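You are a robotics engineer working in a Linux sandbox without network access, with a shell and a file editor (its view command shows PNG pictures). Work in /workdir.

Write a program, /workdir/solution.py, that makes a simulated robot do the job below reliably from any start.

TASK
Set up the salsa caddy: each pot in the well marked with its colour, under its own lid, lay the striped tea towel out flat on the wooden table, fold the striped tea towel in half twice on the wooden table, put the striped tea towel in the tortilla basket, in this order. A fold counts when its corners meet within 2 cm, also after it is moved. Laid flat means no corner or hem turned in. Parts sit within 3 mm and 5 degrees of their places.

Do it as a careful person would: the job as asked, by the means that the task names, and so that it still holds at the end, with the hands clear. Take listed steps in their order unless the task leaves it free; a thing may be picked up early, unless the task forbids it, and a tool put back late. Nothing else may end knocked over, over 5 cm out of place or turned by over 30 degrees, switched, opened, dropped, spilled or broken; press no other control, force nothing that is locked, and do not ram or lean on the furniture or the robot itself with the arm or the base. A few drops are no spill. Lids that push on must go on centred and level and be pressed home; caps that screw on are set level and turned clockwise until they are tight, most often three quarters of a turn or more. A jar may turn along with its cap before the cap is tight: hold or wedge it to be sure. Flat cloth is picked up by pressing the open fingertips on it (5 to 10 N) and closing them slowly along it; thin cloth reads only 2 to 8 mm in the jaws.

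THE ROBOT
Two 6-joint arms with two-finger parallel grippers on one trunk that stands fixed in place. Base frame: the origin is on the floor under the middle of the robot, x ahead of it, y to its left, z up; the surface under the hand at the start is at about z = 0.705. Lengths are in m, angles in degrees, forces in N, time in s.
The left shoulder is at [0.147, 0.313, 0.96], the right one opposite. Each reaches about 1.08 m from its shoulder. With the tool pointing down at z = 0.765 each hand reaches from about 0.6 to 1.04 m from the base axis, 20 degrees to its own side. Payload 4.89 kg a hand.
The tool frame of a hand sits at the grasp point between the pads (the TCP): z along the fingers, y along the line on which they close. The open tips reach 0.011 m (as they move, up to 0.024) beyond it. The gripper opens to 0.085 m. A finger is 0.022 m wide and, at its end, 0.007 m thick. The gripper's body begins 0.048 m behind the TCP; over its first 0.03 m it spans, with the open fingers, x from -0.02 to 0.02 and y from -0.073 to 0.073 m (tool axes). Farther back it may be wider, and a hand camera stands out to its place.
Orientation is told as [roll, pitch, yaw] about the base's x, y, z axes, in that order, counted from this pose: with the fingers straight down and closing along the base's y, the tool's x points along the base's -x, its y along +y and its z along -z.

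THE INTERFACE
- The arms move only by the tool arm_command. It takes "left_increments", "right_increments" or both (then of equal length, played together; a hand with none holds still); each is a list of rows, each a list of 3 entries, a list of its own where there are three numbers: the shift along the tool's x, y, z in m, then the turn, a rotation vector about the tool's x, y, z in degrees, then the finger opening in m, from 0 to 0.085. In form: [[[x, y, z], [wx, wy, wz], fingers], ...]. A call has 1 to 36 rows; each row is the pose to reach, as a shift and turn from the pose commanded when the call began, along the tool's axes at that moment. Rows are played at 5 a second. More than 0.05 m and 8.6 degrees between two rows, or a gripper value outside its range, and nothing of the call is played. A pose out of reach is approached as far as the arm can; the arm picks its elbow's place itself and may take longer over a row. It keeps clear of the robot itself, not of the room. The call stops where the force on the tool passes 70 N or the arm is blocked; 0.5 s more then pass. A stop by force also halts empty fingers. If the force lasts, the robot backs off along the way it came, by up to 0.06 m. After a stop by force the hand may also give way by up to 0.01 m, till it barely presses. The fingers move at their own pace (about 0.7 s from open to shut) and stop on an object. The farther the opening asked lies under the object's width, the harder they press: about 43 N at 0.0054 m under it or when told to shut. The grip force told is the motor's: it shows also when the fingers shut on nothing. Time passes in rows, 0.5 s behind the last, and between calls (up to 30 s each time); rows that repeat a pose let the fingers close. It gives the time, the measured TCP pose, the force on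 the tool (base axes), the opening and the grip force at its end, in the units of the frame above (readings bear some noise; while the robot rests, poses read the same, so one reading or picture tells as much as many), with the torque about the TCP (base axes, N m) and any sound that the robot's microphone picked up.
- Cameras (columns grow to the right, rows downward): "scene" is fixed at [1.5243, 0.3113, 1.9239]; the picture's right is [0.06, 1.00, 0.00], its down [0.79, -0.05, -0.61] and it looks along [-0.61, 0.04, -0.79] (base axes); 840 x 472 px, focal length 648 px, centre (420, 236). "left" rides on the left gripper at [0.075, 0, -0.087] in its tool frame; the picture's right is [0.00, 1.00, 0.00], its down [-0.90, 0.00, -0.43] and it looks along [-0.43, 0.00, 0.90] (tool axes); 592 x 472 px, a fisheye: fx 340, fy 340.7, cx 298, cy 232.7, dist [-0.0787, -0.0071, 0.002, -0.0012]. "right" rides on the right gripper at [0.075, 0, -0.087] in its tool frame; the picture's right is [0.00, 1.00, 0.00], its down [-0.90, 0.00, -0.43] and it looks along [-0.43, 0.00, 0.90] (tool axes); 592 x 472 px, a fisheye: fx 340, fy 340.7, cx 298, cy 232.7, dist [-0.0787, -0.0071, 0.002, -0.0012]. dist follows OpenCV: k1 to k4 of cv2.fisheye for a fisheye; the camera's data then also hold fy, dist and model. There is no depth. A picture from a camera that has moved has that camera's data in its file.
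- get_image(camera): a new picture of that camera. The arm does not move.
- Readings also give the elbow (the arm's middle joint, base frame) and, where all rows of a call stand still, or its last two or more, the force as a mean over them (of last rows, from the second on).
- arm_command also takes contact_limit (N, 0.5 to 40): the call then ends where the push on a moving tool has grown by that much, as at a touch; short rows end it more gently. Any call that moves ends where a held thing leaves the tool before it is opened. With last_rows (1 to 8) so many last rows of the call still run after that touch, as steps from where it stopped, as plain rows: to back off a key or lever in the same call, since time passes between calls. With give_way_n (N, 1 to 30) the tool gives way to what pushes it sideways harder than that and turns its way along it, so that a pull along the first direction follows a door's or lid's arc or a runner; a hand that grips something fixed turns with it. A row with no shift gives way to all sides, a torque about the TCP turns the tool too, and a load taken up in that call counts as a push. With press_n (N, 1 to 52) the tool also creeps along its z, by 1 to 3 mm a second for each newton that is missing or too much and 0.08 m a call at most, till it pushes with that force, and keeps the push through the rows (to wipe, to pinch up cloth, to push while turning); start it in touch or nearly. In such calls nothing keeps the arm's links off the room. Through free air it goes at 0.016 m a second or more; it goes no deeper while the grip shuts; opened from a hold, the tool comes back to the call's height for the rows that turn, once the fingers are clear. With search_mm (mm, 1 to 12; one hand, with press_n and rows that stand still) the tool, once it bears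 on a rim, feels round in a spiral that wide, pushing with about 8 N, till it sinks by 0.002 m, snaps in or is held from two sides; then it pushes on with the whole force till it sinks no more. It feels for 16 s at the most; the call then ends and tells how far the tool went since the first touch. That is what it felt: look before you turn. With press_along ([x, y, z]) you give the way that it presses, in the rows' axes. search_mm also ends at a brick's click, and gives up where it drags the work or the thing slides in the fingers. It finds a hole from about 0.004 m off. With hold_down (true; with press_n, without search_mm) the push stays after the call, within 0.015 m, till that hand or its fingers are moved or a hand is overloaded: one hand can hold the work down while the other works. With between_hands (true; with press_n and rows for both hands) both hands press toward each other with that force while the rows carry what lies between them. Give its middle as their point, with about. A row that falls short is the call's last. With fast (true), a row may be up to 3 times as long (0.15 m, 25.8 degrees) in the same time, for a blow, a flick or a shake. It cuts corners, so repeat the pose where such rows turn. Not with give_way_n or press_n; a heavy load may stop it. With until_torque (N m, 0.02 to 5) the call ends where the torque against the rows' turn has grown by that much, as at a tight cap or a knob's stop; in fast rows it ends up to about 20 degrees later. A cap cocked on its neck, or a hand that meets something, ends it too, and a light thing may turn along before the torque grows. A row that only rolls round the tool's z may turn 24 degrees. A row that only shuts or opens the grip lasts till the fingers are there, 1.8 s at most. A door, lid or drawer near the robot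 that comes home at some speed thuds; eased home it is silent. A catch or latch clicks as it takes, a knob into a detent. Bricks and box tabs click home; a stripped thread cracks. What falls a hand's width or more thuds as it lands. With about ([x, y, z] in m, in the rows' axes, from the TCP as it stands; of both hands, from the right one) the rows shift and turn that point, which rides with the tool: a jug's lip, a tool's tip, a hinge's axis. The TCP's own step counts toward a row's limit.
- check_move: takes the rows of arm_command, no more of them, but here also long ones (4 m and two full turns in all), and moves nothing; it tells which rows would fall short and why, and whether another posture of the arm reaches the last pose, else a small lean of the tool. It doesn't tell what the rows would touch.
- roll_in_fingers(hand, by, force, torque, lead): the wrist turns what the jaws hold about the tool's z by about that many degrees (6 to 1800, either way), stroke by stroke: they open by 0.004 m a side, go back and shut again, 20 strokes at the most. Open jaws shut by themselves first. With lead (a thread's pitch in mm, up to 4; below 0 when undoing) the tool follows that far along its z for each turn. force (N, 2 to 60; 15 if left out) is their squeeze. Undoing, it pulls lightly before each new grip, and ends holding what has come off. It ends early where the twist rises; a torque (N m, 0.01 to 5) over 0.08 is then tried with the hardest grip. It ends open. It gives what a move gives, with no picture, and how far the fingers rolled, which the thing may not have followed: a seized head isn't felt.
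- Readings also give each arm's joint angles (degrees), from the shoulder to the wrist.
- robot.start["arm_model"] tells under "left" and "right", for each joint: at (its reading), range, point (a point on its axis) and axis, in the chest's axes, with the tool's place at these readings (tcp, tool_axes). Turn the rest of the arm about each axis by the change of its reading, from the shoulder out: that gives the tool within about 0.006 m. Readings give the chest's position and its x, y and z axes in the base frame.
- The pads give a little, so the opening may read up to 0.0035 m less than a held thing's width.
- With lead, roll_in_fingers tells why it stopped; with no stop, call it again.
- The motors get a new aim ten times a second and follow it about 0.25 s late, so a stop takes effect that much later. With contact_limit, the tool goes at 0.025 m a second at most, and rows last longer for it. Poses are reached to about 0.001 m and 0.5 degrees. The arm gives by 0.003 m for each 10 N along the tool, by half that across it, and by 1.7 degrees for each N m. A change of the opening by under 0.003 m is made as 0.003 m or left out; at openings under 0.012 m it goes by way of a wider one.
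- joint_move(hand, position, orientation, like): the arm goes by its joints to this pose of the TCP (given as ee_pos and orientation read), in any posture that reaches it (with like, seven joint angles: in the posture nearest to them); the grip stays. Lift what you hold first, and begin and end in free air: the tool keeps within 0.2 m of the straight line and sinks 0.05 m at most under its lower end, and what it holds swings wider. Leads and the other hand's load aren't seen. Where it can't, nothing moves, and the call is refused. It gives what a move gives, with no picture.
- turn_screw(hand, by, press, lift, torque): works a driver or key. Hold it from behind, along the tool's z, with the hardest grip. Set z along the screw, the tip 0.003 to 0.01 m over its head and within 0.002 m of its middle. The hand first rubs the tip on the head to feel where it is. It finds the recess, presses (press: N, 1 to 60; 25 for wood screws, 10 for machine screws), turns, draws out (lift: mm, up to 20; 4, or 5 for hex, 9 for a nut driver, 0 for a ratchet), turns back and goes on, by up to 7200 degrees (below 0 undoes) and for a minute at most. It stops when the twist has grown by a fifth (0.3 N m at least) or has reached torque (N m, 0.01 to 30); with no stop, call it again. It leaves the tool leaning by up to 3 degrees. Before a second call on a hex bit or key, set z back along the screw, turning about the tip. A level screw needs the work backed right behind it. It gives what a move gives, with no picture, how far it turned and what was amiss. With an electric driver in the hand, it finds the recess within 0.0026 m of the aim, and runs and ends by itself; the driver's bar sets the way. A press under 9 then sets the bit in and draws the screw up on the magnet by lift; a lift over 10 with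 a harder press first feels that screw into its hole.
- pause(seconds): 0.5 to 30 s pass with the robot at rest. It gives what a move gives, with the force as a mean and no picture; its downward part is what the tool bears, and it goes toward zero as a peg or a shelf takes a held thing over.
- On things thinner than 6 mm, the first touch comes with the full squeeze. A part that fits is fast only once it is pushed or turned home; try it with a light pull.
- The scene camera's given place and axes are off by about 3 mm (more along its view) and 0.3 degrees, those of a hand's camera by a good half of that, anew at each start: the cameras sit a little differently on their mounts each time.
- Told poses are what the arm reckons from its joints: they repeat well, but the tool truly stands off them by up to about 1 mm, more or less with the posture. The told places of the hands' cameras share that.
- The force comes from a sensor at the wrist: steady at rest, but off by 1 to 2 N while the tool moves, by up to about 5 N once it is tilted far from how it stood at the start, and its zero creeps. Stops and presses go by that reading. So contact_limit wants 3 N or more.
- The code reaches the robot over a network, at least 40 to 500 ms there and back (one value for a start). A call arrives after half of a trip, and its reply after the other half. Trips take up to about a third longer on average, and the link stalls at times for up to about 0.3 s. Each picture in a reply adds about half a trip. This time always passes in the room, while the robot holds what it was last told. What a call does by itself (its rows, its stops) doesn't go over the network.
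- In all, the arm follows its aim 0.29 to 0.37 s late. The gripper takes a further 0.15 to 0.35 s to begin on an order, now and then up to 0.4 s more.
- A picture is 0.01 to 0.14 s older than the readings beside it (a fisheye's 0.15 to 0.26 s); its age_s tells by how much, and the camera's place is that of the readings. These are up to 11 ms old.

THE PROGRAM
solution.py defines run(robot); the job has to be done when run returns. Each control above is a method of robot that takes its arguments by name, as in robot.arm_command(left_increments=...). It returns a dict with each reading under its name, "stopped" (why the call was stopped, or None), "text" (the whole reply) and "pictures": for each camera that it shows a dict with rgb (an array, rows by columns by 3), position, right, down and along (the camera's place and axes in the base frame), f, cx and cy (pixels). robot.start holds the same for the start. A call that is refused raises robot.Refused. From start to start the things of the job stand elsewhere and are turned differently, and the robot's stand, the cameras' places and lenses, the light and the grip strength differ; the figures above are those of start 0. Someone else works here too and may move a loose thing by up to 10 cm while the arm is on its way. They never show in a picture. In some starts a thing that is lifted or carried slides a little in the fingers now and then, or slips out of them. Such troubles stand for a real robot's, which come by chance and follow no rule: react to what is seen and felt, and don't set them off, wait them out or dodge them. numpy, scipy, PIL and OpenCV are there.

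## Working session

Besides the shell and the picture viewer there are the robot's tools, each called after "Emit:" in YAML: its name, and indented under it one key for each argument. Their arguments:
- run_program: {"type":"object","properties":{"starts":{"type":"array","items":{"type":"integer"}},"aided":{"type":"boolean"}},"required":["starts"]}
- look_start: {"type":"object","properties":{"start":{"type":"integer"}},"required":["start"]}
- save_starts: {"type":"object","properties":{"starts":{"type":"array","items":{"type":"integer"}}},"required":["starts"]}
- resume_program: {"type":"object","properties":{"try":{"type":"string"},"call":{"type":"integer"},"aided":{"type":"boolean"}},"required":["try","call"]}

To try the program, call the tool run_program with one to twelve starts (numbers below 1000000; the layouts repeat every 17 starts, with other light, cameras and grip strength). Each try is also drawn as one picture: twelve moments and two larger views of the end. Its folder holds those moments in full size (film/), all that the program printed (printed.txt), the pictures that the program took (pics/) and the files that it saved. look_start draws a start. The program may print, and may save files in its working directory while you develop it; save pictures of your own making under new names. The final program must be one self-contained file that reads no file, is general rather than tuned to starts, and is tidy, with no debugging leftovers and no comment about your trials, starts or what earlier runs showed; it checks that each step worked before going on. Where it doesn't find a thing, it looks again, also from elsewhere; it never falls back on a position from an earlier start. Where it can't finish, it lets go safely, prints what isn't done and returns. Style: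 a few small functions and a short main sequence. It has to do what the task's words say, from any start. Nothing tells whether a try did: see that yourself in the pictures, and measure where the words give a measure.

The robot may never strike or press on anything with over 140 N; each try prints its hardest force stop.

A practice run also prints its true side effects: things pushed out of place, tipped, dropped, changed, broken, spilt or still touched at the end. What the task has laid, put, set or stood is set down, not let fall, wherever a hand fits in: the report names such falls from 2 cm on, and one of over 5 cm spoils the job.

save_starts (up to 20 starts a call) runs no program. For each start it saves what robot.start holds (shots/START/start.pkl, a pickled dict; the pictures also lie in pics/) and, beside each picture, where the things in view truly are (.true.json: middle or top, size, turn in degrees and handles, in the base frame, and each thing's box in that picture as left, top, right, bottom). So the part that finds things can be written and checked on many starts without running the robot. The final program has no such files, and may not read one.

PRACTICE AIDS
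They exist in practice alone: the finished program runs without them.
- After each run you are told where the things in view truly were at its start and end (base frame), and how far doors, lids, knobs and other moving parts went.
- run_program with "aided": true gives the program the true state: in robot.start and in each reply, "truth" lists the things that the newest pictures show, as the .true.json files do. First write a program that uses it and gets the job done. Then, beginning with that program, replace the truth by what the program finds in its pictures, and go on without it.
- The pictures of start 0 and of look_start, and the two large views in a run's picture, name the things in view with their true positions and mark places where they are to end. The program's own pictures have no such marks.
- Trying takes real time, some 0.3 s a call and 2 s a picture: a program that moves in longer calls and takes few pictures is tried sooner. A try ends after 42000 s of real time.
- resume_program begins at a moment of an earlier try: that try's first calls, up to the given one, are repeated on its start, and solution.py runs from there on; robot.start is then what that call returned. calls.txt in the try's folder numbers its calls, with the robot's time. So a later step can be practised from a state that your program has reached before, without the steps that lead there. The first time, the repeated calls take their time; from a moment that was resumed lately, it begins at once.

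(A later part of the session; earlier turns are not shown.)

```bash
cd /workdir; cat src/60_towel.py src/70_main.py
```

```text
# ---------------------------------------------------------------- handling the towel

PINCH, TOUCH = 0.04, TABLE + 0.026          # the opening for a pinch; the TCP's height with the fingertips on the table
OTHER = {'left': 'right', 'right': 'left'}
Fold = namedtuple('Fold', 'before insets openings force lean rest tilt leave')
Fold.__doc__ = """The towel's size before; where and how wide the near and the far hand pinch it, the least that the near
one must then read, and how they lean apart; how far from the table's edge they set the fold down, and how tilted;
where they then go, ahead and up."""
FOLDS = (Fold(np.array([WIDE, LONG]), (0.016, 0.016), (PINCH, PINCH), force=6, lean=0, rest=0.245, tilt=0, leave=(0.035, 0.008)),
         Fold(np.array([LONG / 2, WIDE]), (0.014, 0.014), (0.052, 0.048), force=8, lean=12, rest=0.21, tilt=12, leave=(0.008, 0.048)))
PACKET = np.array([WIDE / 2, LONG / 2])


class Lost(Exception):
    """The towel is not where, or not as, it should be."""


class Towel:
    """Works on the towel in the room between the table's edge, the caddy and the basket."""

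    def __init__(self, arms, caddy):
        wells = np.array(list(caddy.wells.values()))
        self.arms, self.holding, self.basket = arms, set(), None
        self.edge, self.y = wells[:, 0].mean() - 0.14, wells[:, 1].min() - 0.33

    # looking

    def aside(self, hand):
        return To(at((self.edge + 0.12, self.y + 0.42 * SIDE[hand]), 1.08), 0, OPEN)

    def view(self, xy, z=TABLE + 0.455, yaw=0):
        self.arms.move({'left': [To(at(xy, z), yaw, OPEN)], 'right': [self.aside('right')]})
        return self.arms.picture('left')

    def room(self):
        return Grid((self.edge, self.edge + 0.36), (self.y - 0.275, self.y + 0.275), 0.002)

    def look(self):
        """The towel on the table; it is fetched there if it lies in the basket."""
        for shift in ((0, 0), (0, 0), (0.05, 0.1), (0.05, -0.1)):
            cloth = Cloth(self.view(np.add((self.edge + 0.175, self.y), shift)), self.room())
            if cloth.area > 0.008:
                return cloth
            self.fetch(self.look_in_basket())
        raise GiveUp('the towel is not to be seen')

    def look_in_basket(self):
        middle = self.basket.middle
        return Cloth(self.view(middle + (0.01, 0), TABLE + 0.3), Grid.around(middle, 0.2, 0.002), TABLE + 0.01)

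    def look_closely(self):
        """The whole of the folded towel."""
        cloth = self.look()
        return Cloth(self.view(cloth.box().middle + (0.02, 0), TABLE + 0.3), self.room()).whole()

    def find_edge(self):
        for shift in (0, -0.08, 0.08):
            edge = find_table_edge(self.view((self.edge + 0.175 + shift, self.y)))
            if edge:
                return edge + 0.004
        raise GiveUp("the table's edge is not to be seen")

    def find_basket(self):
        for shift in ((0, 0), (-0.05, 0.15), (-0.05, -0.15)):
            near = np.add((self.edge + 0.46, self.y + 0.07), shift)
            basket = find_basket(self.view(near - (0.04, 0), TABLE + 0.345), near)
            if basket:
                return basket._replace(middle=basket.middle + 0.006)
        raise GiveUp('the tortilla basket is not to be seen')

    def make_room(self):
        """Square the basket up, and ease it back a little if the towel would not fit before it."""
        self.edge, self.basket, arms = self.find_edge(), self.find_basket(), self.arms
        for _ in range(2):
            basket = self.basket
            if corners_of(basket)[:, 0].min() > self.edge + WIDE + 0.05 and abs(basket.angle) < 4:
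                break
            wall = (BASKET[1] + 0.006) / 2
            grasp = at(basket.middle + wall * ray(basket.angle + 90), TABLE + 0.04)
            goal = at(basket.middle + (np.clip(self.edge + 0.495 - basket.middle[0], 0, 0.035), wall), grasp[2])
            arms.move({'left': [To(grasp + 0.1 * UP, basket.angle, 0.055), To(grasp + 0.035 * UP)]})
            if not arms.move({'left': [To(grasp)]}, step=0.005, contact_limit=5):
                arms.move({'left': [To(opening=0.002)]})
                if 0.003 < arms.opening('left') < 0.02:
                    arms.move({'left': [To(goal, 0)]}, step=0.008)
                arms.move({'left': [To(opening=0.04)]})
            arms.move({'left': [arms.above('left', 0.08)]})
            self.basket = self.find_basket()

    # taking hold, carrying and letting go

    def holds(self, hand):
        return self.arms.opening(hand) > 0.0004

    def carry(self, ways, step=0.035):
        if self.arms.move(ways, step) or not all(map(self.holds, self.holding)):
            raise Lost

    def gather(self, spots, draw=0.0, force=6):
        """Shut the jaws on cloth at {hand: waypoint}; meanwhile the hands may draw inward, so that the inner fingers stay put."""
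        arms = self.arms
        self.carry({hand: [spot._replace(position=at(spot.position, TOUCH + rise), opening=spot.opening or PINCH) for rise in (0.13, 0.04)]
                    for hand, spot in spots.items()}, 0.045)
        arms.move({hand: [arms.above(hand, -0.048)] for hand in spots}, step=0.005, contact_limit=4)
        if max(arms.position(hand)[2] for hand in spots) < TOUCH + 0.022:
            arms.move({hand: [To(), To()] for hand in spots}, press_n=force)
            arms.move({hand: [aim._replace(position=aim.position - share * draw * SIDE[hand] * at(ray(aim.yaw + 90), 0),
                                           opening=aim.opening + share * (0.012 - aim.opening)) for share in (1 / 3, 2 / 3, 1)]
                       for hand, aim in arms.aim.items() if hand in spots}, step=0.004, press_n=force)
            arms.move({hand: [arms.above(hand, 0.003)._replace(opening=0)] for hand in spots})

    def pinch(self, spots, draw=0.0, force=6):
        """Gather cloth and lift it a little; tells whether each of the hands holds some."""
        arms = self.arms
        self.gather(spots, draw, force)
        arms.move({hand: [arms.above(hand, 0.03)] for hand in spots}, step=0.015)
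        self.holding |= {hand for hand in spots if self.holds(hand) and arms.aim[hand].opening == 0}
        return self.holding >= set(spots)

    def abreast(self, span, *way, opening=None):
        """Waypoints (distance from the table's edge, height) for both hands, side by side."""
        return {hand: [To(at((max(self.edge + x, 0.31), self.y + span / 2 * side), TOUCH + rise), 0, opening) for x, rise in way]
                for hand, side in SIDE.items()}

    def stretch(self, height, most):
        """Hold the towel up between the hands and part them till it is taut; gives the span."""
        def span():
            return np.linalg.norm(self.arms.position('left') - self.arms.position('right'))
        self.carry(self.abreast(np.clip(span() - 0.015, 0.17, most), (0.18, height)))
        self.arms.move(self.abreast(most, (0.18, height)), step=0.005, contact_limit=3)
        if not all(map(self.holds, SIDE)):
            raise Lost
        print('   SPAN', r3(span() - 0.004))
        return span() - 0.004

    def spread(self, span, way, x):
        """Draw the stretched towel down onto the table. The pinched ends land moving inward, so that no tip
        gets under them, and the opening fingers stroke them out again."""
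        self.carry(self.abreast(span, *way, (x, 0.025)), 0.03)
        self.carry(self.abreast(span - 0.04, (x + np.copysign(0.02, way[-1][0] - x), 0.002)), 0.008)
        self.arms.move({hand: [To()] + out for hand, out in self.abreast(span + PINCH + 0.012, (x, 0.002), opening=PINCH).items()},
                       step=0.006, press_n=3)
        self.rise()

    def rise(self):
        self.arms.move({hand: [self.arms.above(hand, 0.09)] for hand in self.holding})
        self.holding = set()

    def let_go(self, hands):
        arms = self.arms
        for hand in hands:
            arms.move({hand: [To(opening=PINCH), arms.above(hand, max(0.9 - arms.position(hand)[2], 0)), self.aside(hand)]})
        self.holding -= set(hands)

    def put_down(self):
        """Lay whatever is still held down in the middle of the room and let go."""
        arms = self.arms
        self.holding = set(filter(self.holds, self.holding))
        self.let_go(sorted(set(SIDE) - self.holding))
        if self.holding:
            way = ((0.1, 1.0), (0.17, TOUCH + 0.015)) if len(self.holding) == 2 else ((-0.08, 1.15), (0.17, TOUCH + 0.015))
            arms.move({hand: [To(at((self.edge + 0.16, self.y + y * SIDE[hand]), z), 0) for y, z in way] for hand in self.holding})
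            arms.move({hand: [To(opening=PINCH)] for hand in self.holding})
            self.rise()

    def fetch(self, cloth):
        """Bring the towel from the basket back onto the table."""
        if cloth.area > 0.004:
            if self.pinch({'left': To(cloth.pinch_spot(self.basket.middle, [90], 0.008)[0], 0)}):
                self.arms.move({'left': [To(at(self.basket.middle, TABLE + 0.42))]})
            self.put_down()

    # laying it out flat

    def take_tip(self, cloth, tip, hand, attempt):
        """Pinch along the stripes or across them: a slanting pinch would crease the corner into a dog-ear."""
        angles = wrap(cloth.stripes(tip.point + 0.03 * tip.inward) + np.array([0, 90]), 180, heading(tip.inward))
        yaws = sorted(wrap(angles + 90 * SIDE[hand]), key=abs)
        yaws = [wrap(yaws[0], 180) if abs(yaws[0]) > 130 else yaws[0]] + [yaw for yaw in yaws[1:] if abs(yaw) < 110]
        xy, angle = cloth.pinch_spot(tip.point + 0.033 * tip.inward, np.add(yaws, 90), 0.004 + 0.003 * attempt)
        return self.pinch({hand: To(xy, angle - 90)}, force=6 + attempt)

    def take_tail(self, holder):
        """Let the towel hang from one hand, trail its lowest corner over the table and take that with the other hand."""
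        hand, side, arms = OTHER[holder], SIDE[holder], self.arms
        start, path = np.array([self.edge + 0.08, self.y - 0.13 * side]), np.array([0.17, 0.35 * side])
        self.carry({holder: [arms.above(holder, 0.15), To(at(start, TOUCH + 0.53), 0), To(), To()], hand: [self.aside(hand)]}, 0.045)
        self.carry({holder: [To(at(start + share * path, TOUCH + rise)) for share, rise in ((0.3, 0.36), (0.75, 0.34), (1, 0.22))]}, 0.03)
        for attempt in range(3):
            self.carry({hand: [To(at(start + (0.1, 0.03 * side), TABLE + 0.32), 0, OPEN)]}, 0.045)
            cloth = Cloth(arms.picture(hand), self.room())
            tip = cloth.area > 0.003 and min(cloth.tips(), key=lambda tip: unit(path) @ tip.point + 0.01 * np.clip(tip.flaw, 1, 3))
            if not tip or np.linalg.norm(tip.point - arms.position(holder)[:2]) < 0.2:
                self.carry({holder: [To(arms.aim[holder].position + (0.02, 0.015 * side, -0.07))]})
            elif self.take_tip(cloth, tip, hand, attempt):
                return
        raise Lost

    def open_up(self, cloth, attempt):
        """Stretch the towel between opposite corners and lay it down, which brings a long hem to the top."""
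        tips = sorted(cloth.tips(), key=lambda tip: np.clip(tip.flaw, 1, 2) + 3 * tip.bulk)
        tip = tips[attempt // 2 % len(tips)]
        holder = 'right' if tip.point[1] < cloth.points[:, 1].mean() else 'left'
        self.arms.move({OTHER[holder]: [self.aside(OTHER[holder])]})
        if not self.take_tip(cloth, tip, holder, attempt % 2):
            raise Lost
        self.take_tail(holder)
        self.spread(self.stretch(0.31, 0.45), [(0.4, 0.3)], 0.07)

    def lay_by_hem(self, hem):
        """Lift the towel by the ends of a long hem and draw it onto the table again, the same face up."""
        if not self.pinch({hand: To(getattr(hem, hand), heading(hem.left - hem.right) - 90) for hand in SIDE}, draw=0.017):
            raise Lost
        high = WIDE + 0.032
        span = self.stretch(high, LONG - 0.06)
        if hem.side > 0:
            self.spread(span, [(-0.04, high), (-0.04, high - 0.14)], WIDE - 0.006)
        else:
            self.spread(span, [(WIDE + 0.142, high)], 0.048)

    def stroke_out(self, cloth, corner):
        """Push a turned-in corner outward with the closed fingertips."""
        outward = unit(np.sign(corner - cloth.box().middle)) @ [ray(cloth.box().angle), ray(cloth.box().angle + 90)]
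        hand = 'left' if outward[1] > 0 else 'right'
        start, yaw = corner - 0.07 * outward, wrap(heading(outward) - 90, 180)
        self.carry({hand: [To(at(start, TOUCH + rise), yaw, 0) for rise in (0.13, 0.005)], OTHER[hand]: [self.aside(OTHER[hand])]})
        self.arms.move({hand: [To(at(corner, TOUCH + 0.003))]}, step=0.005, contact_limit=5)
        self.arms.move({hand: [self.arms.above(hand, 0.09)]})

    def flatten(self):
        """The far hem is taken if it can be, since drawing the towel over the table's edge smooths it."""
        passes, failures = 0, 0
        for _ in range(40):
            cloth = self.look()
            whole = cloth.whole()
            print('LOOK', r3([whole.area / LONG / WIDE, whole.unevenness()], 2), r3([c.flaw for c in whole.corners()], 1), r3(whole.box().size))
            if whole.unevenness() < 1:
                return whole
            ears, hems = whole.dog_ears(), sorted(cloth.long_hems(), key=lambda hem: hem.side < 0)
            try:
                if ears and passes == 2:
                    print('DO stroke', len(ears))
                    for corner in ears:
                        self.stroke_out(whole, corner)
                    passes += 1
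                elif hems and passes < 6 and failures < 2:
                    hem = hems[(failures + (passes == 4)) % len(hems)]
                    print('DO hem', hem.side)
                    self.lay_by_hem(hem)
                    passes += 1
                else:
                    print('DO open')
                    passes = 0
                    self.open_up(cloth, failures)
                failures = 0
            except Lost:
                print('LOST')
                failures += 1
                self.put_down()
        raise GiveUp('the towel does not lie flat')

    # folding and stowing

    def fold(self, line, fold):
        """Lift the towel by both ends of its middle line, so that the halves hang together. Turn it square to the
        table's edge and draw it over that onto the table again, the fold ahead."""
        arms, (near, far) = self.arms, line
        middle, start, half = (near + far) / 2, heading(far - near), np.linalg.norm(far - near) / 2

        def hands(*poses):
            return {hand: [To(at(xy + side * half * ray(angle), TOUCH + rise), angle, None,
                              chain([0, tilt, 0], max(side, 0) * fold.lean * at(ray(angle + 90), 0)))
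                           for xy, rise, angle, tilt in poses] for hand, side in SIDE.items()}

        openings = dict(zip(('right', 'left'), fold.openings))
        held = self.pinch({hand: way[0]._replace(opening=openings[hand]) for hand, way in hands((middle, 0, start, 0)).items()}, force=fold.force)
        print('GRIP', 1 + (fold is FOLDS[1]), arms.opening('right'), arms.opening('left'))
        if not held:
            raise Lost
        y = self.y if fold is FOLDS[0] else np.clip(self.basket.middle[1], self.y - 0.1, self.y + 0.1)
        high, back, rest = fold.before[1] / 2 + 0.035, np.array([max(self.edge - 0.05, 0.3), self.y]), self.edge + fold.rest
        self.carry(hands(*[(middle + (back - middle) * share, high, start + (90 - start) * share, 0) for share in np.linspace(0, 1, 5)],
                         (back, 0.07, 90, 0)), 0.025)
        self.carry(hands(((self.edge + 0.03, self.y), 0.03, 90, 0), ((rest - 0.025, y), 0.025, 90, fold.tilt), ((rest, y), 0.008, 90, fold.tilt)), 0.02)
        arms.move({hand: [To(opening=0.02)] for hand in SIDE})
        arms.move(hands(((rest + fold.leave[0], y), fold.leave[1], 90, fold.tilt)), step=0.012)
        self.rise()

    def stow(self, cloth):
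        """Take the last fold by its faces, lift it over the basket's rim and draw the rest of the towel in behind it."""
        arms, box, basket = self.arms, cloth.box(), self.basket
        spine, way = cloth.halving_line()[1], ray(box.angle)
        self.carry({'left': [To(at(spine, TOUCH + rise), box.angle + 90, 0.05) for rise in (0.1, 0.03)]})
        arms.move({'left': [To(at(spine, TOUCH + 0.008))]}, step=0.005, contact_limit=6)
        arms.move({'left': [To(at(spine - 0.016 * share * way, TOUCH + 0.008), opening=0.05 * (1 - share)) for share in (0.25, 0.5, 0.75, 1)]})
        if not self.holds('left'):
            self.let_go(['left'])
            return False
        self.holding, ahead = {'left'}, ray(basket.angle)

        def over(distance, rise, lean):
            position = at(basket.middle + distance * ahead, TOUCH + rise)
            return To(position, basket.angle + 90, None, max(lean, np.linalg.norm(lean_to_reach('left', position))) * at(ray(basket.angle - 90), 0))
        self.carry({'left': [over(-0.16, 0.085, 0), over(-0.07, 0.09, 0), over(0.02, 0.045, 15)]}, 0.02)
        self.carry({'left': [over(0.055, 0.03, 25), over(0.068, 0.022, 27)]}, 0.015)
        arms.move({'left': [To(opening=0.02)]})
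        self.rise()
        return True

    def fold_and_check(self, cloth, fold, after):
        """Make a fold, again if the pinch failed, and check the shape that it leaves."""
        for shift in (0, 0.003, -0.003, 0):
            line = cloth.halving_line(fold.insets)
            if fold is FOLDS[1]:
                line = np.array([cloth.onto_stripe_edge(end) for end in line])
            self.fold(line + (0, shift), fold)
            cloth = self.look_closely()
            print('FOLDED', 1 + (fold is FOLDS[1]), r3(cloth.box().size), r3(cloth.area / cloth.box().size.prod(), 2))
            if cloth.measures(after):
                return cloth
            if not cloth.measures(fold.before):
                break
        raise Lost

    def put_away(self):
        """Fold the flat towel twice and stow it; begin again from the flat towel whenever that goes wrong."""
        for _ in range(6):
            try:
                cloth = self.fold_and_check(self.flatten(), FOLDS[0], FOLDS[1].before)
                cloth = self.fold_and_check(cloth, FOLDS[1], PACKET)
                for _ in range(3):
                    self.basket = self.find_basket()
                    if self.stow(cloth):
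                        break
                    cloth = self.look_closely()
                    if not cloth.measures(PACKET):
                        raise Lost
                cloth = self.look_in_basket().whole()
                print('FOLDED', 3, r3(cloth.box().size), r3(cloth.area / cloth.box().size.prod(), 2), r3(cloth.box().middle - self.basket.middle))
                if cloth.measures(PACKET) and np.linalg.norm(cloth.box().middle - self.basket.middle) < 0.035:
                    return
                self.fetch(cloth)
            except Lost:
                print('LOST FOLD')
                self.put_down()
        raise GiveUp('the towel is not folded and in the basket')


# ---------------------------------------------------------------- the job

def run(robot):
    arms, todo = Arms(robot), ['set up the salsa caddy', 'lay out, fold and stow the tea towel']
    try:
        arms.move({'right': [To([0.45, -0.25, 1.1], 0)], 'left': [To([0.575, 0.58, 1.05], 0)]})
        salsa = Salsa(arms)
        salsa.set_up()
        todo.pop(0)
        towel = Towel(arms, salsa.caddy)
        towel.make_room()
        towel.put_away()
        print('The job is done.')
    except GiveUp as reason:
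        print(f"Stopped because {reason}. Not done: {'; '.join(todo)}.")
    arms.move({hand: [arms.above(hand, max(1.05 - arms.position(hand)[2], 0))] for hand in SIDE})
```

```bash
cd /workdir; cat dev/e53.py; cat x.sh; cat build.py; cat dev/log.py dev/cfg.py dev/gaps.py dev/full.py
```

```text
def run(robot):
    robot, arms, t = begin(robot); report(robot)
    yb, yt, hx = P.get('yb', .1205), P.get('yt', .124), P.get('hx', .386)
    R = lambda *w, **k: arms.move({'right': list(w)}, **k)
    def show(what, see=0): say(robot, arms, what); see and arms.picture('right')
    arms.move({'left': [To(at((.588, .12), TOUCH + .13), -1, .048, np.array([0, 12., 0]))]})
    t.gather({'right': To(at((hx + P.get('in1', .018), yt), 0), -1, P.get('o1', .032))}, force=P.get('f1', 5)); show('top', 1)
    R(arms.above('right', .008), To(at((hx + P.get('in1', .018) + P.get('back', .016), yb), TOUCH + .012)), To(at((hx + P.get('in1', .018) + P.get('back', .016), yb), TOUCH + .005)), step=.005)
    R(To(), To(), press_n=P.get('f3', 5)); R(*[To(opening=o) for o in np.linspace(.01, P.get('rel', .036), 3)], To(), press_n=P.get('f3', 5)); show('reversed', 1); R(arms.above('right', .03)); R(To(at((hx, yb), TOUCH + .04))); show('back', 1)
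    gather = t.gather
    def seen(*a, **k): gather(*a, **k); show('gathered', 1)
    t.gather = seen
    carry = t.carry
    def told(*a, **k):
        carry(*a, **k)
        if t.holding: show('carried', 1)
    t.carry = told
    t.fold(np.array([(hx + P.get('in2', 0.001), yb), (.588, .12)]), FOLDS[1]._replace(openings=(P.get('o2', .04), .048), force=P.get('f2', 6)))
    cloth = t.look_closely(); show(f'{r3(cloth.box().size)}')
    if P.get('stow'):
        t.basket = t.find_basket(); t.stow(cloth); cloth = t.look_in_basket().whole(); show(f'{r3(cloth.box().size)}')
#!/bin/bash
# x.sh eNN "dict args"
echo "P = dict($2)" > dev/par.py; python3 build.py dev/log.py dev/x.py dev/gaps.py dev/par.py dev/$1.py
import sys,glob
files=[f for f in sorted(glob.glob('src/*.py'))]+sys.argv[1:]
open('solution.py','w').write(''.join(open(f).read() for f in files))
compile(open('solution.py').read(),'solution.py','exec')


import builtins, os, time
START = int(os.getcwd().split('start')[-1].split('_')[0]) if 'start' in os.getcwd().split('/')[-1] else -1
def print(*a):
    with open('log.txt', 'a') as f: builtins.print(*a, file=f)
def r3(v, n=3): return np.round(np.asarray(v, float), n).tolist()
LIMIT = 3600
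class TimeUp(Exception): pass
class Logged:
    def __init__(s, r): s.r = r; s.start = r.start; s.Refused = r.Refused; s.truth = {}; s.n = 0; s.last = None; s.t0 = time.time(); s.keep(r.start)
    def keep(s, r):
        if 'truth' in r: s.truth = r['truth']
    def things(s, n): return [t for t in s.truth if t['name'] == n]
    def tell(s):
        for t in s.things('striped tea towel'):
            line = f"   TOWEL {t['own_corners']} open {t['lies_open']} top {t['top_z']}".replace(', ', ',')
            if line != s.last: print(line); s.last = line
    def __getattr__(s, name):
        def call(**k):
            if time.time() - s.t0 > LIMIT: raise TimeUp
            r = getattr(s.r, name)(**k); s.n += 1; s.keep(r)
            if name == 'get_image':
                print(f"#{s.n} PIC {k['camera']}")
                if 'truth' in r:
                    import json; json.dump(r['truth'], open(f'truth{s.n:03d}.json', 'w'))
            else:
                for h in SIDE:
                    if h + '_increments' in k or name != 'arm_command':
                        o = {a: b for a, b in k.items() if 'incr' not in a}
                        print(f"#{s.n} t={r['t']:.0f}/{time.time()-s.t0:.0f} {h[0]} {r[h+'_ee_pos']} o={r[h+'_orientation']} F={r[h+'_ft_force']} w={r[h+'_opening']} g={r[h+'_grasp_force']} {o or ''} {(r['stopped'] or '')[:150]}".replace(', ', ','))
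            s.text = r.get('text'); s.tell()
            return r
        return call

LIMIT = 6000
TOWEL_ONLY = lambda s: True
AGAIN = True

def towel_truth(robot): return (robot.things('striped tea towel') or [None])[0]
def gaps(robot):
    t = towel_truth(robot)
    if not t: return None
    c = np.array(t['own_corners']); d = lambda i, j: round(1000 * np.linalg.norm(c[i] - c[j]))
    return [d(0, 1), d(2, 3), d(0, 3), d(1, 2), d(0, 2), d(1, 3)]
def report(robot):
    global print
    plain = print
    def print(*a):
        plain(*a)
        if a and a[0] == 'GRIP' and a[1] == 2 and 'AGAIN' in globals(): robot.get_image(camera='right')
        if a and a[0] == 'FOLDED':
            g = gaps(robot); plain('   GAPS', g)
            if g: builtins.print(f"{'#%d ' % robot.n * (a[1] == 1)}{max(g[:2]) if a[1] == 1 else max(g)}", end=', ' if a[1] < 3 else '; ')
        if a and str(a[0]).startswith(('Stopped', 'The job')): builtins.print(*a)

# dev wrapper: logs every call, reports truth at the checks; TOWEL_ONLY starts skip the pots; AGAIN repeats the towel
_run = run
def run(robot):
    robot = Logged(robot); report(robot)
    if TOWEL_ONLY(START): Salsa.set_up = Salsa.survey
    if AGAIN:
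        once = Towel.put_away
        def put_away(self):
            while True:
                once(self); print('ACCEPTED'); builtins.print('ok', end=' ')
                if time.time() - robot.t0 > LIMIT - 1500: return
                self.fetch(self.look_in_basket())
        Towel.put_away = put_away
    try: _run(robot)
    except TimeUp: builtins.print('TIME UP at', robot.n)
```

```bash
cd /workdir; cat src/30_ware.py src/40_salsa.py
```

```text
# ---------------------------------------------------------------- seeing the caddy, pots and lids

TABLE = 0.705
COLOURS = ('red', 'yellow', 'green')
CADDY_TOP, WELL_SPACING, LABEL_TO_WELL = TABLE + 0.024, 0.07, 0.0425
SEAT = {'pot': TABLE + 0.036, 'lid': TABLE + 0.068}                # height of the middle when in place
OUTER = {'pot': ((-0.024, 0.0265), (0.024, 0.027)),                 # rings: (height above the middle, radius)
         'seated pot': ((-0.012, 0.0267), (0.024, 0.027)),
         'lid': ((-0.0145, 0.0228), (-0.0078, 0.027), (-0.0068, 0.027), (0.0145, 0.0075)),
         'seated lid': ((-0.044, 0.0267), (-0.0068, 0.027), (0.0145, 0.0075))}
INNER = {'pot': ((0.024, 0.0235),), 'seated pot': ((0.024, 0.0235),), 'well': ((0.0, 0.0272),)}
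AROUND = ray(np.arange(0, 360, 6)).T
Ware = namedtuple('Ware', 'kind colour middle axis')
Caddy = namedtuple('Caddy', 'wells across')


def tint(rgb, colour):
    """How strongly pixels show a colour; about 0 for wood and white, 0.3 and more for the glazes."""
    r, g, b = np.moveaxis(ndimage.gaussian_filter(rgb, (0.7, 0.7, 0)), -1, 0)
    strength = {'red': r - g - 1.5 * np.abs(g - b), 'green': 1.3 * np.minimum(g - r, g - b),
                'yellow': g - b - np.maximum(0.8 * (r - g), 3 * (g - r))}[colour]
    return np.clip(strength / (np.maximum(r, g) + 12), 0, 0.4)


def label_score(strength):
    """Where a raster of 2 mm cells shows a label: coloured at both ends, plain for some way before it."""
    patch = cv2.blur(strength, (5, 7))
    before = np.maximum(np.roll(cv2.blur(strength, (25, 5)), 7, 0), 1.5 * np.roll(cv2.blur(strength, (25, 15)), 20, 0))
    ends = patch - np.maximum(before, 0.7 * np.roll(patch, -7, 0))
    return (np.roll(ends, 10, 1) + np.roll(ends, -10, 1)) / 2 - np.abs(np.roll(ends, 10, 1) - np.roll(ends, -10, 1)) / 4


def find_caddy(picture, near, half):
    """The middle of each colour's well and the direction from its label to it, from the row of labels."""
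    grid, best = Grid.around((0, 0), half, 0.002), (0.135, None)
    for angle in range(-36, 37, 4):
        xy = near + grid.xy @ np.array([ray(angle), ray(angle + 90)])
        rgb, seen = sample(picture, np.dstack([xy, np.full(xy.shape[:2], CADDY_TOP)]))
        bars = [label_score(tint(rgb, colour) * seen) * np.roll(seen, 10, 0) for colour in COLOURS]
        for places in permutations((-1, 0, 1)):
            score = np.cbrt(np.prod([np.roll(bar, -35 * place, 1).clip(0) for bar, place in zip(bars, places)], 0))
            if score.max() > best[0]:
                middle = xy[np.unravel_index(score.argmax(), score.shape)] + LABEL_TO_WELL * ray(angle)
                wells = middle + WELL_SPACING * np.outer(places, ray(angle + 90))
                best = score.max(), Caddy(dict(zip(COLOURS, wells)), ray(angle))
    return best[1]


def contour(picture, ware, rings):
    """For each direction, the farthest point that some of a thing's rings cover on the table's level."""
    circle = np.c_[AROUND, np.zeros(len(AROUND))] @ turn(lean_between(UP, ware.axis)).T
    points = onto_level(picture, np.vstack([ware.middle + height * ware.axis + radius * circle for height, radius in rings]), TABLE)
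    return points[np.argmax(points @ AROUND.T, 0)]


def find_edges(picture, points, reach, colour=None):
    """Along each direction from a contour, where a colour (or else the dark) ends, and whether it does."""
    step = 0.5 * np.linalg.norm(at(points.mean(0), TABLE) - picture['position']) / picture['f']
    offsets = step * np.arange(-int(reach / step) - 6, int(reach / step) + 7)
    xy = points[:, None] + offsets[:, None] * AROUND[:, None]
    rgb = sample(picture, np.dstack([xy, np.full(xy.shape[:2], TABLE)]))[0]
    if colour:
        strength = tint(rgb, colour)
        strength = np.clip((strength - np.median(strength[:, -1]) - 0.02) / 0.1, 0, 1)
        score = np.linalg.norm(rgb[:, 3:-7] - rgb[:, 7:-3], axis=-1) * (strength[:, :-10] - strength[:, 10:])
    else:
        score = 100 * np.log(rgb[:, 7:-3].sum(-1) / rgb[:, 3:-7].sum(-1))
    return xy[np.arange(len(xy)), 5 + score.argmax(1)], score.max(1) > 8


def fit(ware, picture, shift=(0.01, 0.01, 0.005), tilt=20.0, reaches=(0.014, 0.009, 0.005, 0.0025)):
    """The pose that suits a picture best, and the share of its contours that the picture confirms."""
    basis = turn(lean_between(UP, ware.axis))
    shapes = [(rings, colour) for rings, colour in ((OUTER.get(ware.kind), ware.colour), (INNER.get(ware.kind), None)) if rings]

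    def posed(x):
        return ware._replace(middle=ware.middle + x[:3] * shift, axis=basis @ turn([x[3] * tilt, x[4] * tilt, 0]) @ UP)

    def misses(x):
        return np.concatenate([np.sum((xy - contour(picture, posed(x), rings)) * AROUND, 1)[found]
                               for (rings, _), (xy, found) in zip(shapes, edges)])

    x = np.zeros(5)
    for reach in reaches:
        edges = [find_edges(picture, contour(picture, posed(x), rings), reach, colour) for rings, colour in shapes]
        x = least_squares(lambda y: np.r_[np.arctan(misses(y - 1) * 3 / reach), y - 1], x + 1, max_nfev=15, xtol=1e-3).x - 1
    return posed(x), np.sum(np.abs(misses(x)) < 0.0012) / len(AROUND) / len(shapes)


def hollow(brightness):
    dark, bright = np.percentile(brightness, (5, 85))
    return dark < 0.65 * bright


def fit_resting(ware, picture):
    """Like fit, but a thing counts as upright unless a tilt suits the picture clearly better."""
    upright, tilted = fit(ware, picture, tilt=0), fit(ware, picture)
    return tilted if tilted[1] > upright[1] + 0.04 else upright


def find_ware(picture, near, half, kind, colour, caddy):
    """The pot or lid of a colour about a place, or None."""
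    grid, z = Grid.around(near, half, 0.002), TABLE + {'pot': 0.031, 'lid': 0.022}[kind]
    rgb, seen = sample(picture, grid.points(z))
    strength = tint(rgb, colour) * seen
    label = grid.xy - onto_level(picture, at(caddy.wells[colour] - LABEL_TO_WELL * caddy.across, CADDY_TOP), z)
    strength[(np.abs(label @ caddy.across) < 0.012) & (np.linalg.norm(label, axis=-1) < 0.03)] = 0
    score = grid.blur(strength, 0.013) - grid.blur(np.minimum(strength, 0.2), 0.05)
    found = [(None, 0.5)]
    for _ in range(3):
        if score.max() < 0.1:
            break
        distance = np.linalg.norm(grid.xy - grid.xy[np.unravel_index(score.argmax(), score.shape)], axis=-1)
        body = biggest((distance < 0.055) & (strength > 0.6 * np.percentile(strength[distance < 0.02], 70)), distance < 0.02)
        if hollow(rgb.max(-1)[body]) == (kind == 'pot'):
            middle = at(grid.xy[body].mean(0), z)
            raised = at(onto_level(picture, middle, SEAT[kind]), SEAT[kind])
            on_caddy = min(np.linalg.norm(raised[:2] - well) for well in caddy.wells.values()) < 0.025
            found.append(fit_resting(Ware(kind, colour, raised if on_caddy else middle, UP), picture))
        score[(distance < 0.04) | body] = 0
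    return max(found, key=lambda pair: pair[1])[0]


def shown_in_place(picture, caddy, kind, colour):
    """Whether a picture shows the open pot, or the pot under its lid, in the well of its colour."""
    seat = at(caddy.wells[colour], SEAT[kind])
    ware, share = fit(Ware('seated ' + kind, colour, seat, UP), picture, (0.004, 0.004, 0.004), 0, (0.009, 0.005, 0.003))
    top = at(ware.middle, SEAT['lid'] - 0.008) + np.arange(0.01, 0.026, 0.001)[:, None, None] * np.c_[AROUND, 0 * AROUND[:, 0]]
    print('   shown', kind, colour, r3(ware.middle - seat), r3(share, 2), hollow(sample(picture, top)[0].max(-1)))
    return (share > 0.42 and np.linalg.norm(ware.middle[:2] - seat[:2]) < 0.006
            and hollow(sample(picture, top)[0].max(-1)) == (kind == 'pot'))


# ---------------------------------------------------------------- setting up the caddy

Grip = namedtuple('Grip', 'height before shut width carry foot')
GRIPS = {'pot': Grip(height=0.021, before=OPEN, shut=0.048, width=0.0535, carry=TABLE + 0.125, foot=0.012),
         'lid': Grip(height=0.026, before=0.05, shut=0.008, width=0.016, carry=TABLE + 0.135, foot=0.0065)}
SPOTS = ((0, 0), (0.12, 0), (0, -0.2), (0, 0.2), (-0.12, 0), (0.25, -0.15), (0.25, 0.15))


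class Salsa:
    """The left hand puts the pots into their wells and the lids onto their pots."""

    def __init__(self, arms):
        self.arms, self.caddy, self.seated, self.origin = arms, None, set(), None

    def move(self, *way, **options):
        return self.arms.move({'left': way}, **options)

    def look(self, xy, z=TABLE + 0.345):
        self.move(To(at(xy + (0.095, 0), z), 0))
        return self.arms.picture('left')

    def survey(self):
        """Find the caddy afresh; gives the picture."""
        near = np.mean(list(self.caddy.wells.values()), 0) if self.caddy else np.array([0.48, 0.58])
        for spot in SPOTS:
            picture = self.look(near + spot)
            self.caddy = find_caddy(picture, near + spot, 0.26)
            if self.caddy:
                middle = np.mean(list(self.caddy.wells.values()), 0)
                return picture if np.linalg.norm(middle - near - spot) < 0.04 else self.survey()
        raise GiveUp('the salsa caddy is not to be seen')

    def search(self, picture, kind, colour, attempt):
        """Find a loose pot or lid, and the yaw that keeps the fingers farthest from the other things."""
        near = np.mean(list(self.caddy.wells.values()), 0)
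        for spot in np.roll(SPOTS, -(attempt // 2), 0):
            picture = self.look(near + spot) if any(spot) else picture
            ware = find_ware(picture, near + spot + (0.1, 0), 0.3, kind, colour, self.caddy)
            if ware:
                others = [find_ware(picture, ware.middle, 0.14, 'pot', other, self.caddy) for other in COLOURS
                          if (kind, colour) != ('pot', other)]
                return ware, free_yaw(ware, [other.middle[:2] for other in others if other])
        raise GiveUp(f'the {colour} {kind} is not to be seen')

    def look_closely(self, ware, yaw):
        """The thing as it stands now; where it glares, it is looked at from another side."""
        for side in (yaw, yaw - np.copysign(90, yaw)):
            self.move(To(at(ware.middle, ware.middle[2] + 0.125), side, OPEN))
            found = find_ware(self.arms.picture('left'), ware.middle, 0.07, ware.kind, ware.colour, self.caddy)
            if found:
                return found
        return None

    def pick(self, ware, yaw):
        """Look closely, take the thing along its axis and lift it; tells whether it is held."""
        grip = GRIPS[ware.kind]
        ware = self.look_closely(ware, yaw)
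        if not ware:
            return False
        self.origin = grasp = ware.middle + grip.height * ware.axis
        self.move(To(grasp + 0.045 * ware.axis, yaw, grip.before, lean_between(UP, ware.axis)))
        if not self.move(self.arms.toward('left', grasp), step=0.005, contact_limit=6):
            self.move(To(opening=grip.shut))
        if abs(self.arms.opening('left') - grip.width) > 0.004 or self.arms.aim['left'].opening > grip.width:
            self.withdraw(grip.before)
            return False
        return not self.move(self.arms.above('left', 0.02), To(at(grasp, grip.carry)), step=0.03)

    def withdraw(self, opening):
        self.move(To(opening=opening))
        self.move(self.arms.above('left', 0.07), To(opening=OPEN))

    def aim(self, kind, colour):
        """See the held thing and its place in one picture; gives the waypoint that would seat it."""
        arms, grip = self.arms, GRIPS[kind]
        yaw = heading(self.caddy.across) + np.copysign(90, arms.aim['left'].yaw)
        well = self.caddy.wells[colour]
        if self.move(To(at(well + 0.075 * ray(yaw), grip.carry), yaw), step=0.03):
            return None
        picture, tcp = arms.picture('left'), arms.position('left')
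        held, _ = fit(Ware(kind, colour, tcp - grip.height * UP, UP), picture, (0.004, 0.004, 0.005), 8, (0.02, 0.012, 0.007, 0.004))
        place = Ware('well', None, at(well, CADDY_TOP), UP) if kind == 'pot' else Ware('seated pot', colour, at(well, SEAT['pot']), UP)
        seen, share = fit(place, picture, (0.005, 0.005, 0.005), 0, (0.012, 0.008, 0.005, 0.003))
        print('   aim', r3(held.middle - tcp, 4), r3(held.axis), r3(seen.middle - place.middle, 4), r3(share, 2))
        if share < 0.65:
            return None
        lean = lean_between(held.axis, UP) * (held.axis[2] < np.cos(np.radians(2)))
        return To(at(well, SEAT[kind]) + seen.middle - place.middle - turn(lean) @ (held.middle - tcp), yaw, None, lean)

    def insert(self, goal, kind):
        """Lower the held thing and press it home; where it lands on the rim, step away from the point that bears."""
        arms, foot, seat = self.arms, GRIPS[kind].foot, goal.position
        self.move(goal._replace(position=at(seat, arms.position('left')[2])), goal._replace(position=seat + (foot + 0.005) * UP), step=0.025)
        for _ in range(8):
            self.move(arms.toward('left', seat - 0.005 * UP), step=0.002, contact_limit=4)
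            touch, force, moment = arms.position('left'), arms.force('left'), arms.moment('left')
            self.move(arms.above('left', -0.003), To())
            push, torque = arms.force('left') - force, arms.moment('left') - moment
            print('   insert', r3(touch - goal.position, 4), r3(push, 1), r3(torque))
            if not self.holds(kind):
                return False
            if touch[2] - seat[2] < foot / 2 - 0.0002 and push[2] > 2:
                return True
            if push[2] > 2:
                seat = at(touch - 0.0008 * unit(np.cross(UP, torque) - 0.045 * push * (1, 1, 0)), seat[2])
                self.move(arms.above('left', 0.006), arms.toward('left', at(seat, touch[2] + 0.002)), step=0.006)
        self.move(To(at(seat, GRIPS[kind].carry)))
        return False

    def holds(self, kind):
        return abs(self.arms.opening('left') - GRIPS[kind].width) < 0.004

    def place(self, kind, colour):
        """Seat the held thing, or else set it back where it stood."""
        for attempt in range(4):
            if attempt:
                self.survey()
            goal = self.aim(kind, colour)
            if goal and self.holds(kind) and self.insert(goal, kind):
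                self.seated.add((kind, colour))
                break
            if not self.holds(kind):
                break
        else:
            self.move(To(at(self.origin, GRIPS[kind].carry)))
            self.move(To(self.origin - 0.012 * UP), step=0.005, contact_limit=4)
        self.withdraw(GRIPS[kind].width + 0.016)

    def set_up(self):
        attempts = Counter()
        while True:
            picture = self.survey()
            for colour in COLOURS:
                kind = 'lid' if ('lid', colour) in self.seated else 'pot'
                if (kind, colour) in self.seated and not shown_in_place(picture, self.caddy, kind, colour):
                    self.seated.discard((kind, colour))
            missing = [thing for thing in product(SEAT, COLOURS) if thing not in self.seated]
            print('MISSING', missing)
            if not missing:
                return
            kind, colour = missing[0]
            if attempts[kind, colour] == 7:
                raise GiveUp(f'the {colour} {kind} does not go into its place')
            if self.pick(*self.search(picture, kind, colour, attempts[kind, colour])):
                self.place(kind, colour)
            attempts[kind, colour] += 1


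def free_yaw(ware, obstacles):
    """The yaw at which the open fingers keep clear of obstacles and close along the thing's tilt, if any."""
    def merit(yaw):
        fingers = ware.middle[:2] + np.outer((0.048, -0.048), ray(yaw + 90))
        room = min([0.06] + [np.linalg.norm(fingers - xy, axis=1).min() for xy in obstacles])
        return room + 0.03 * abs(ware.axis[:2] @ ray(yaw + 90)) - 0.00001 * abs(yaw)
    return max(range(-90, 91, 15), key=merit)
```

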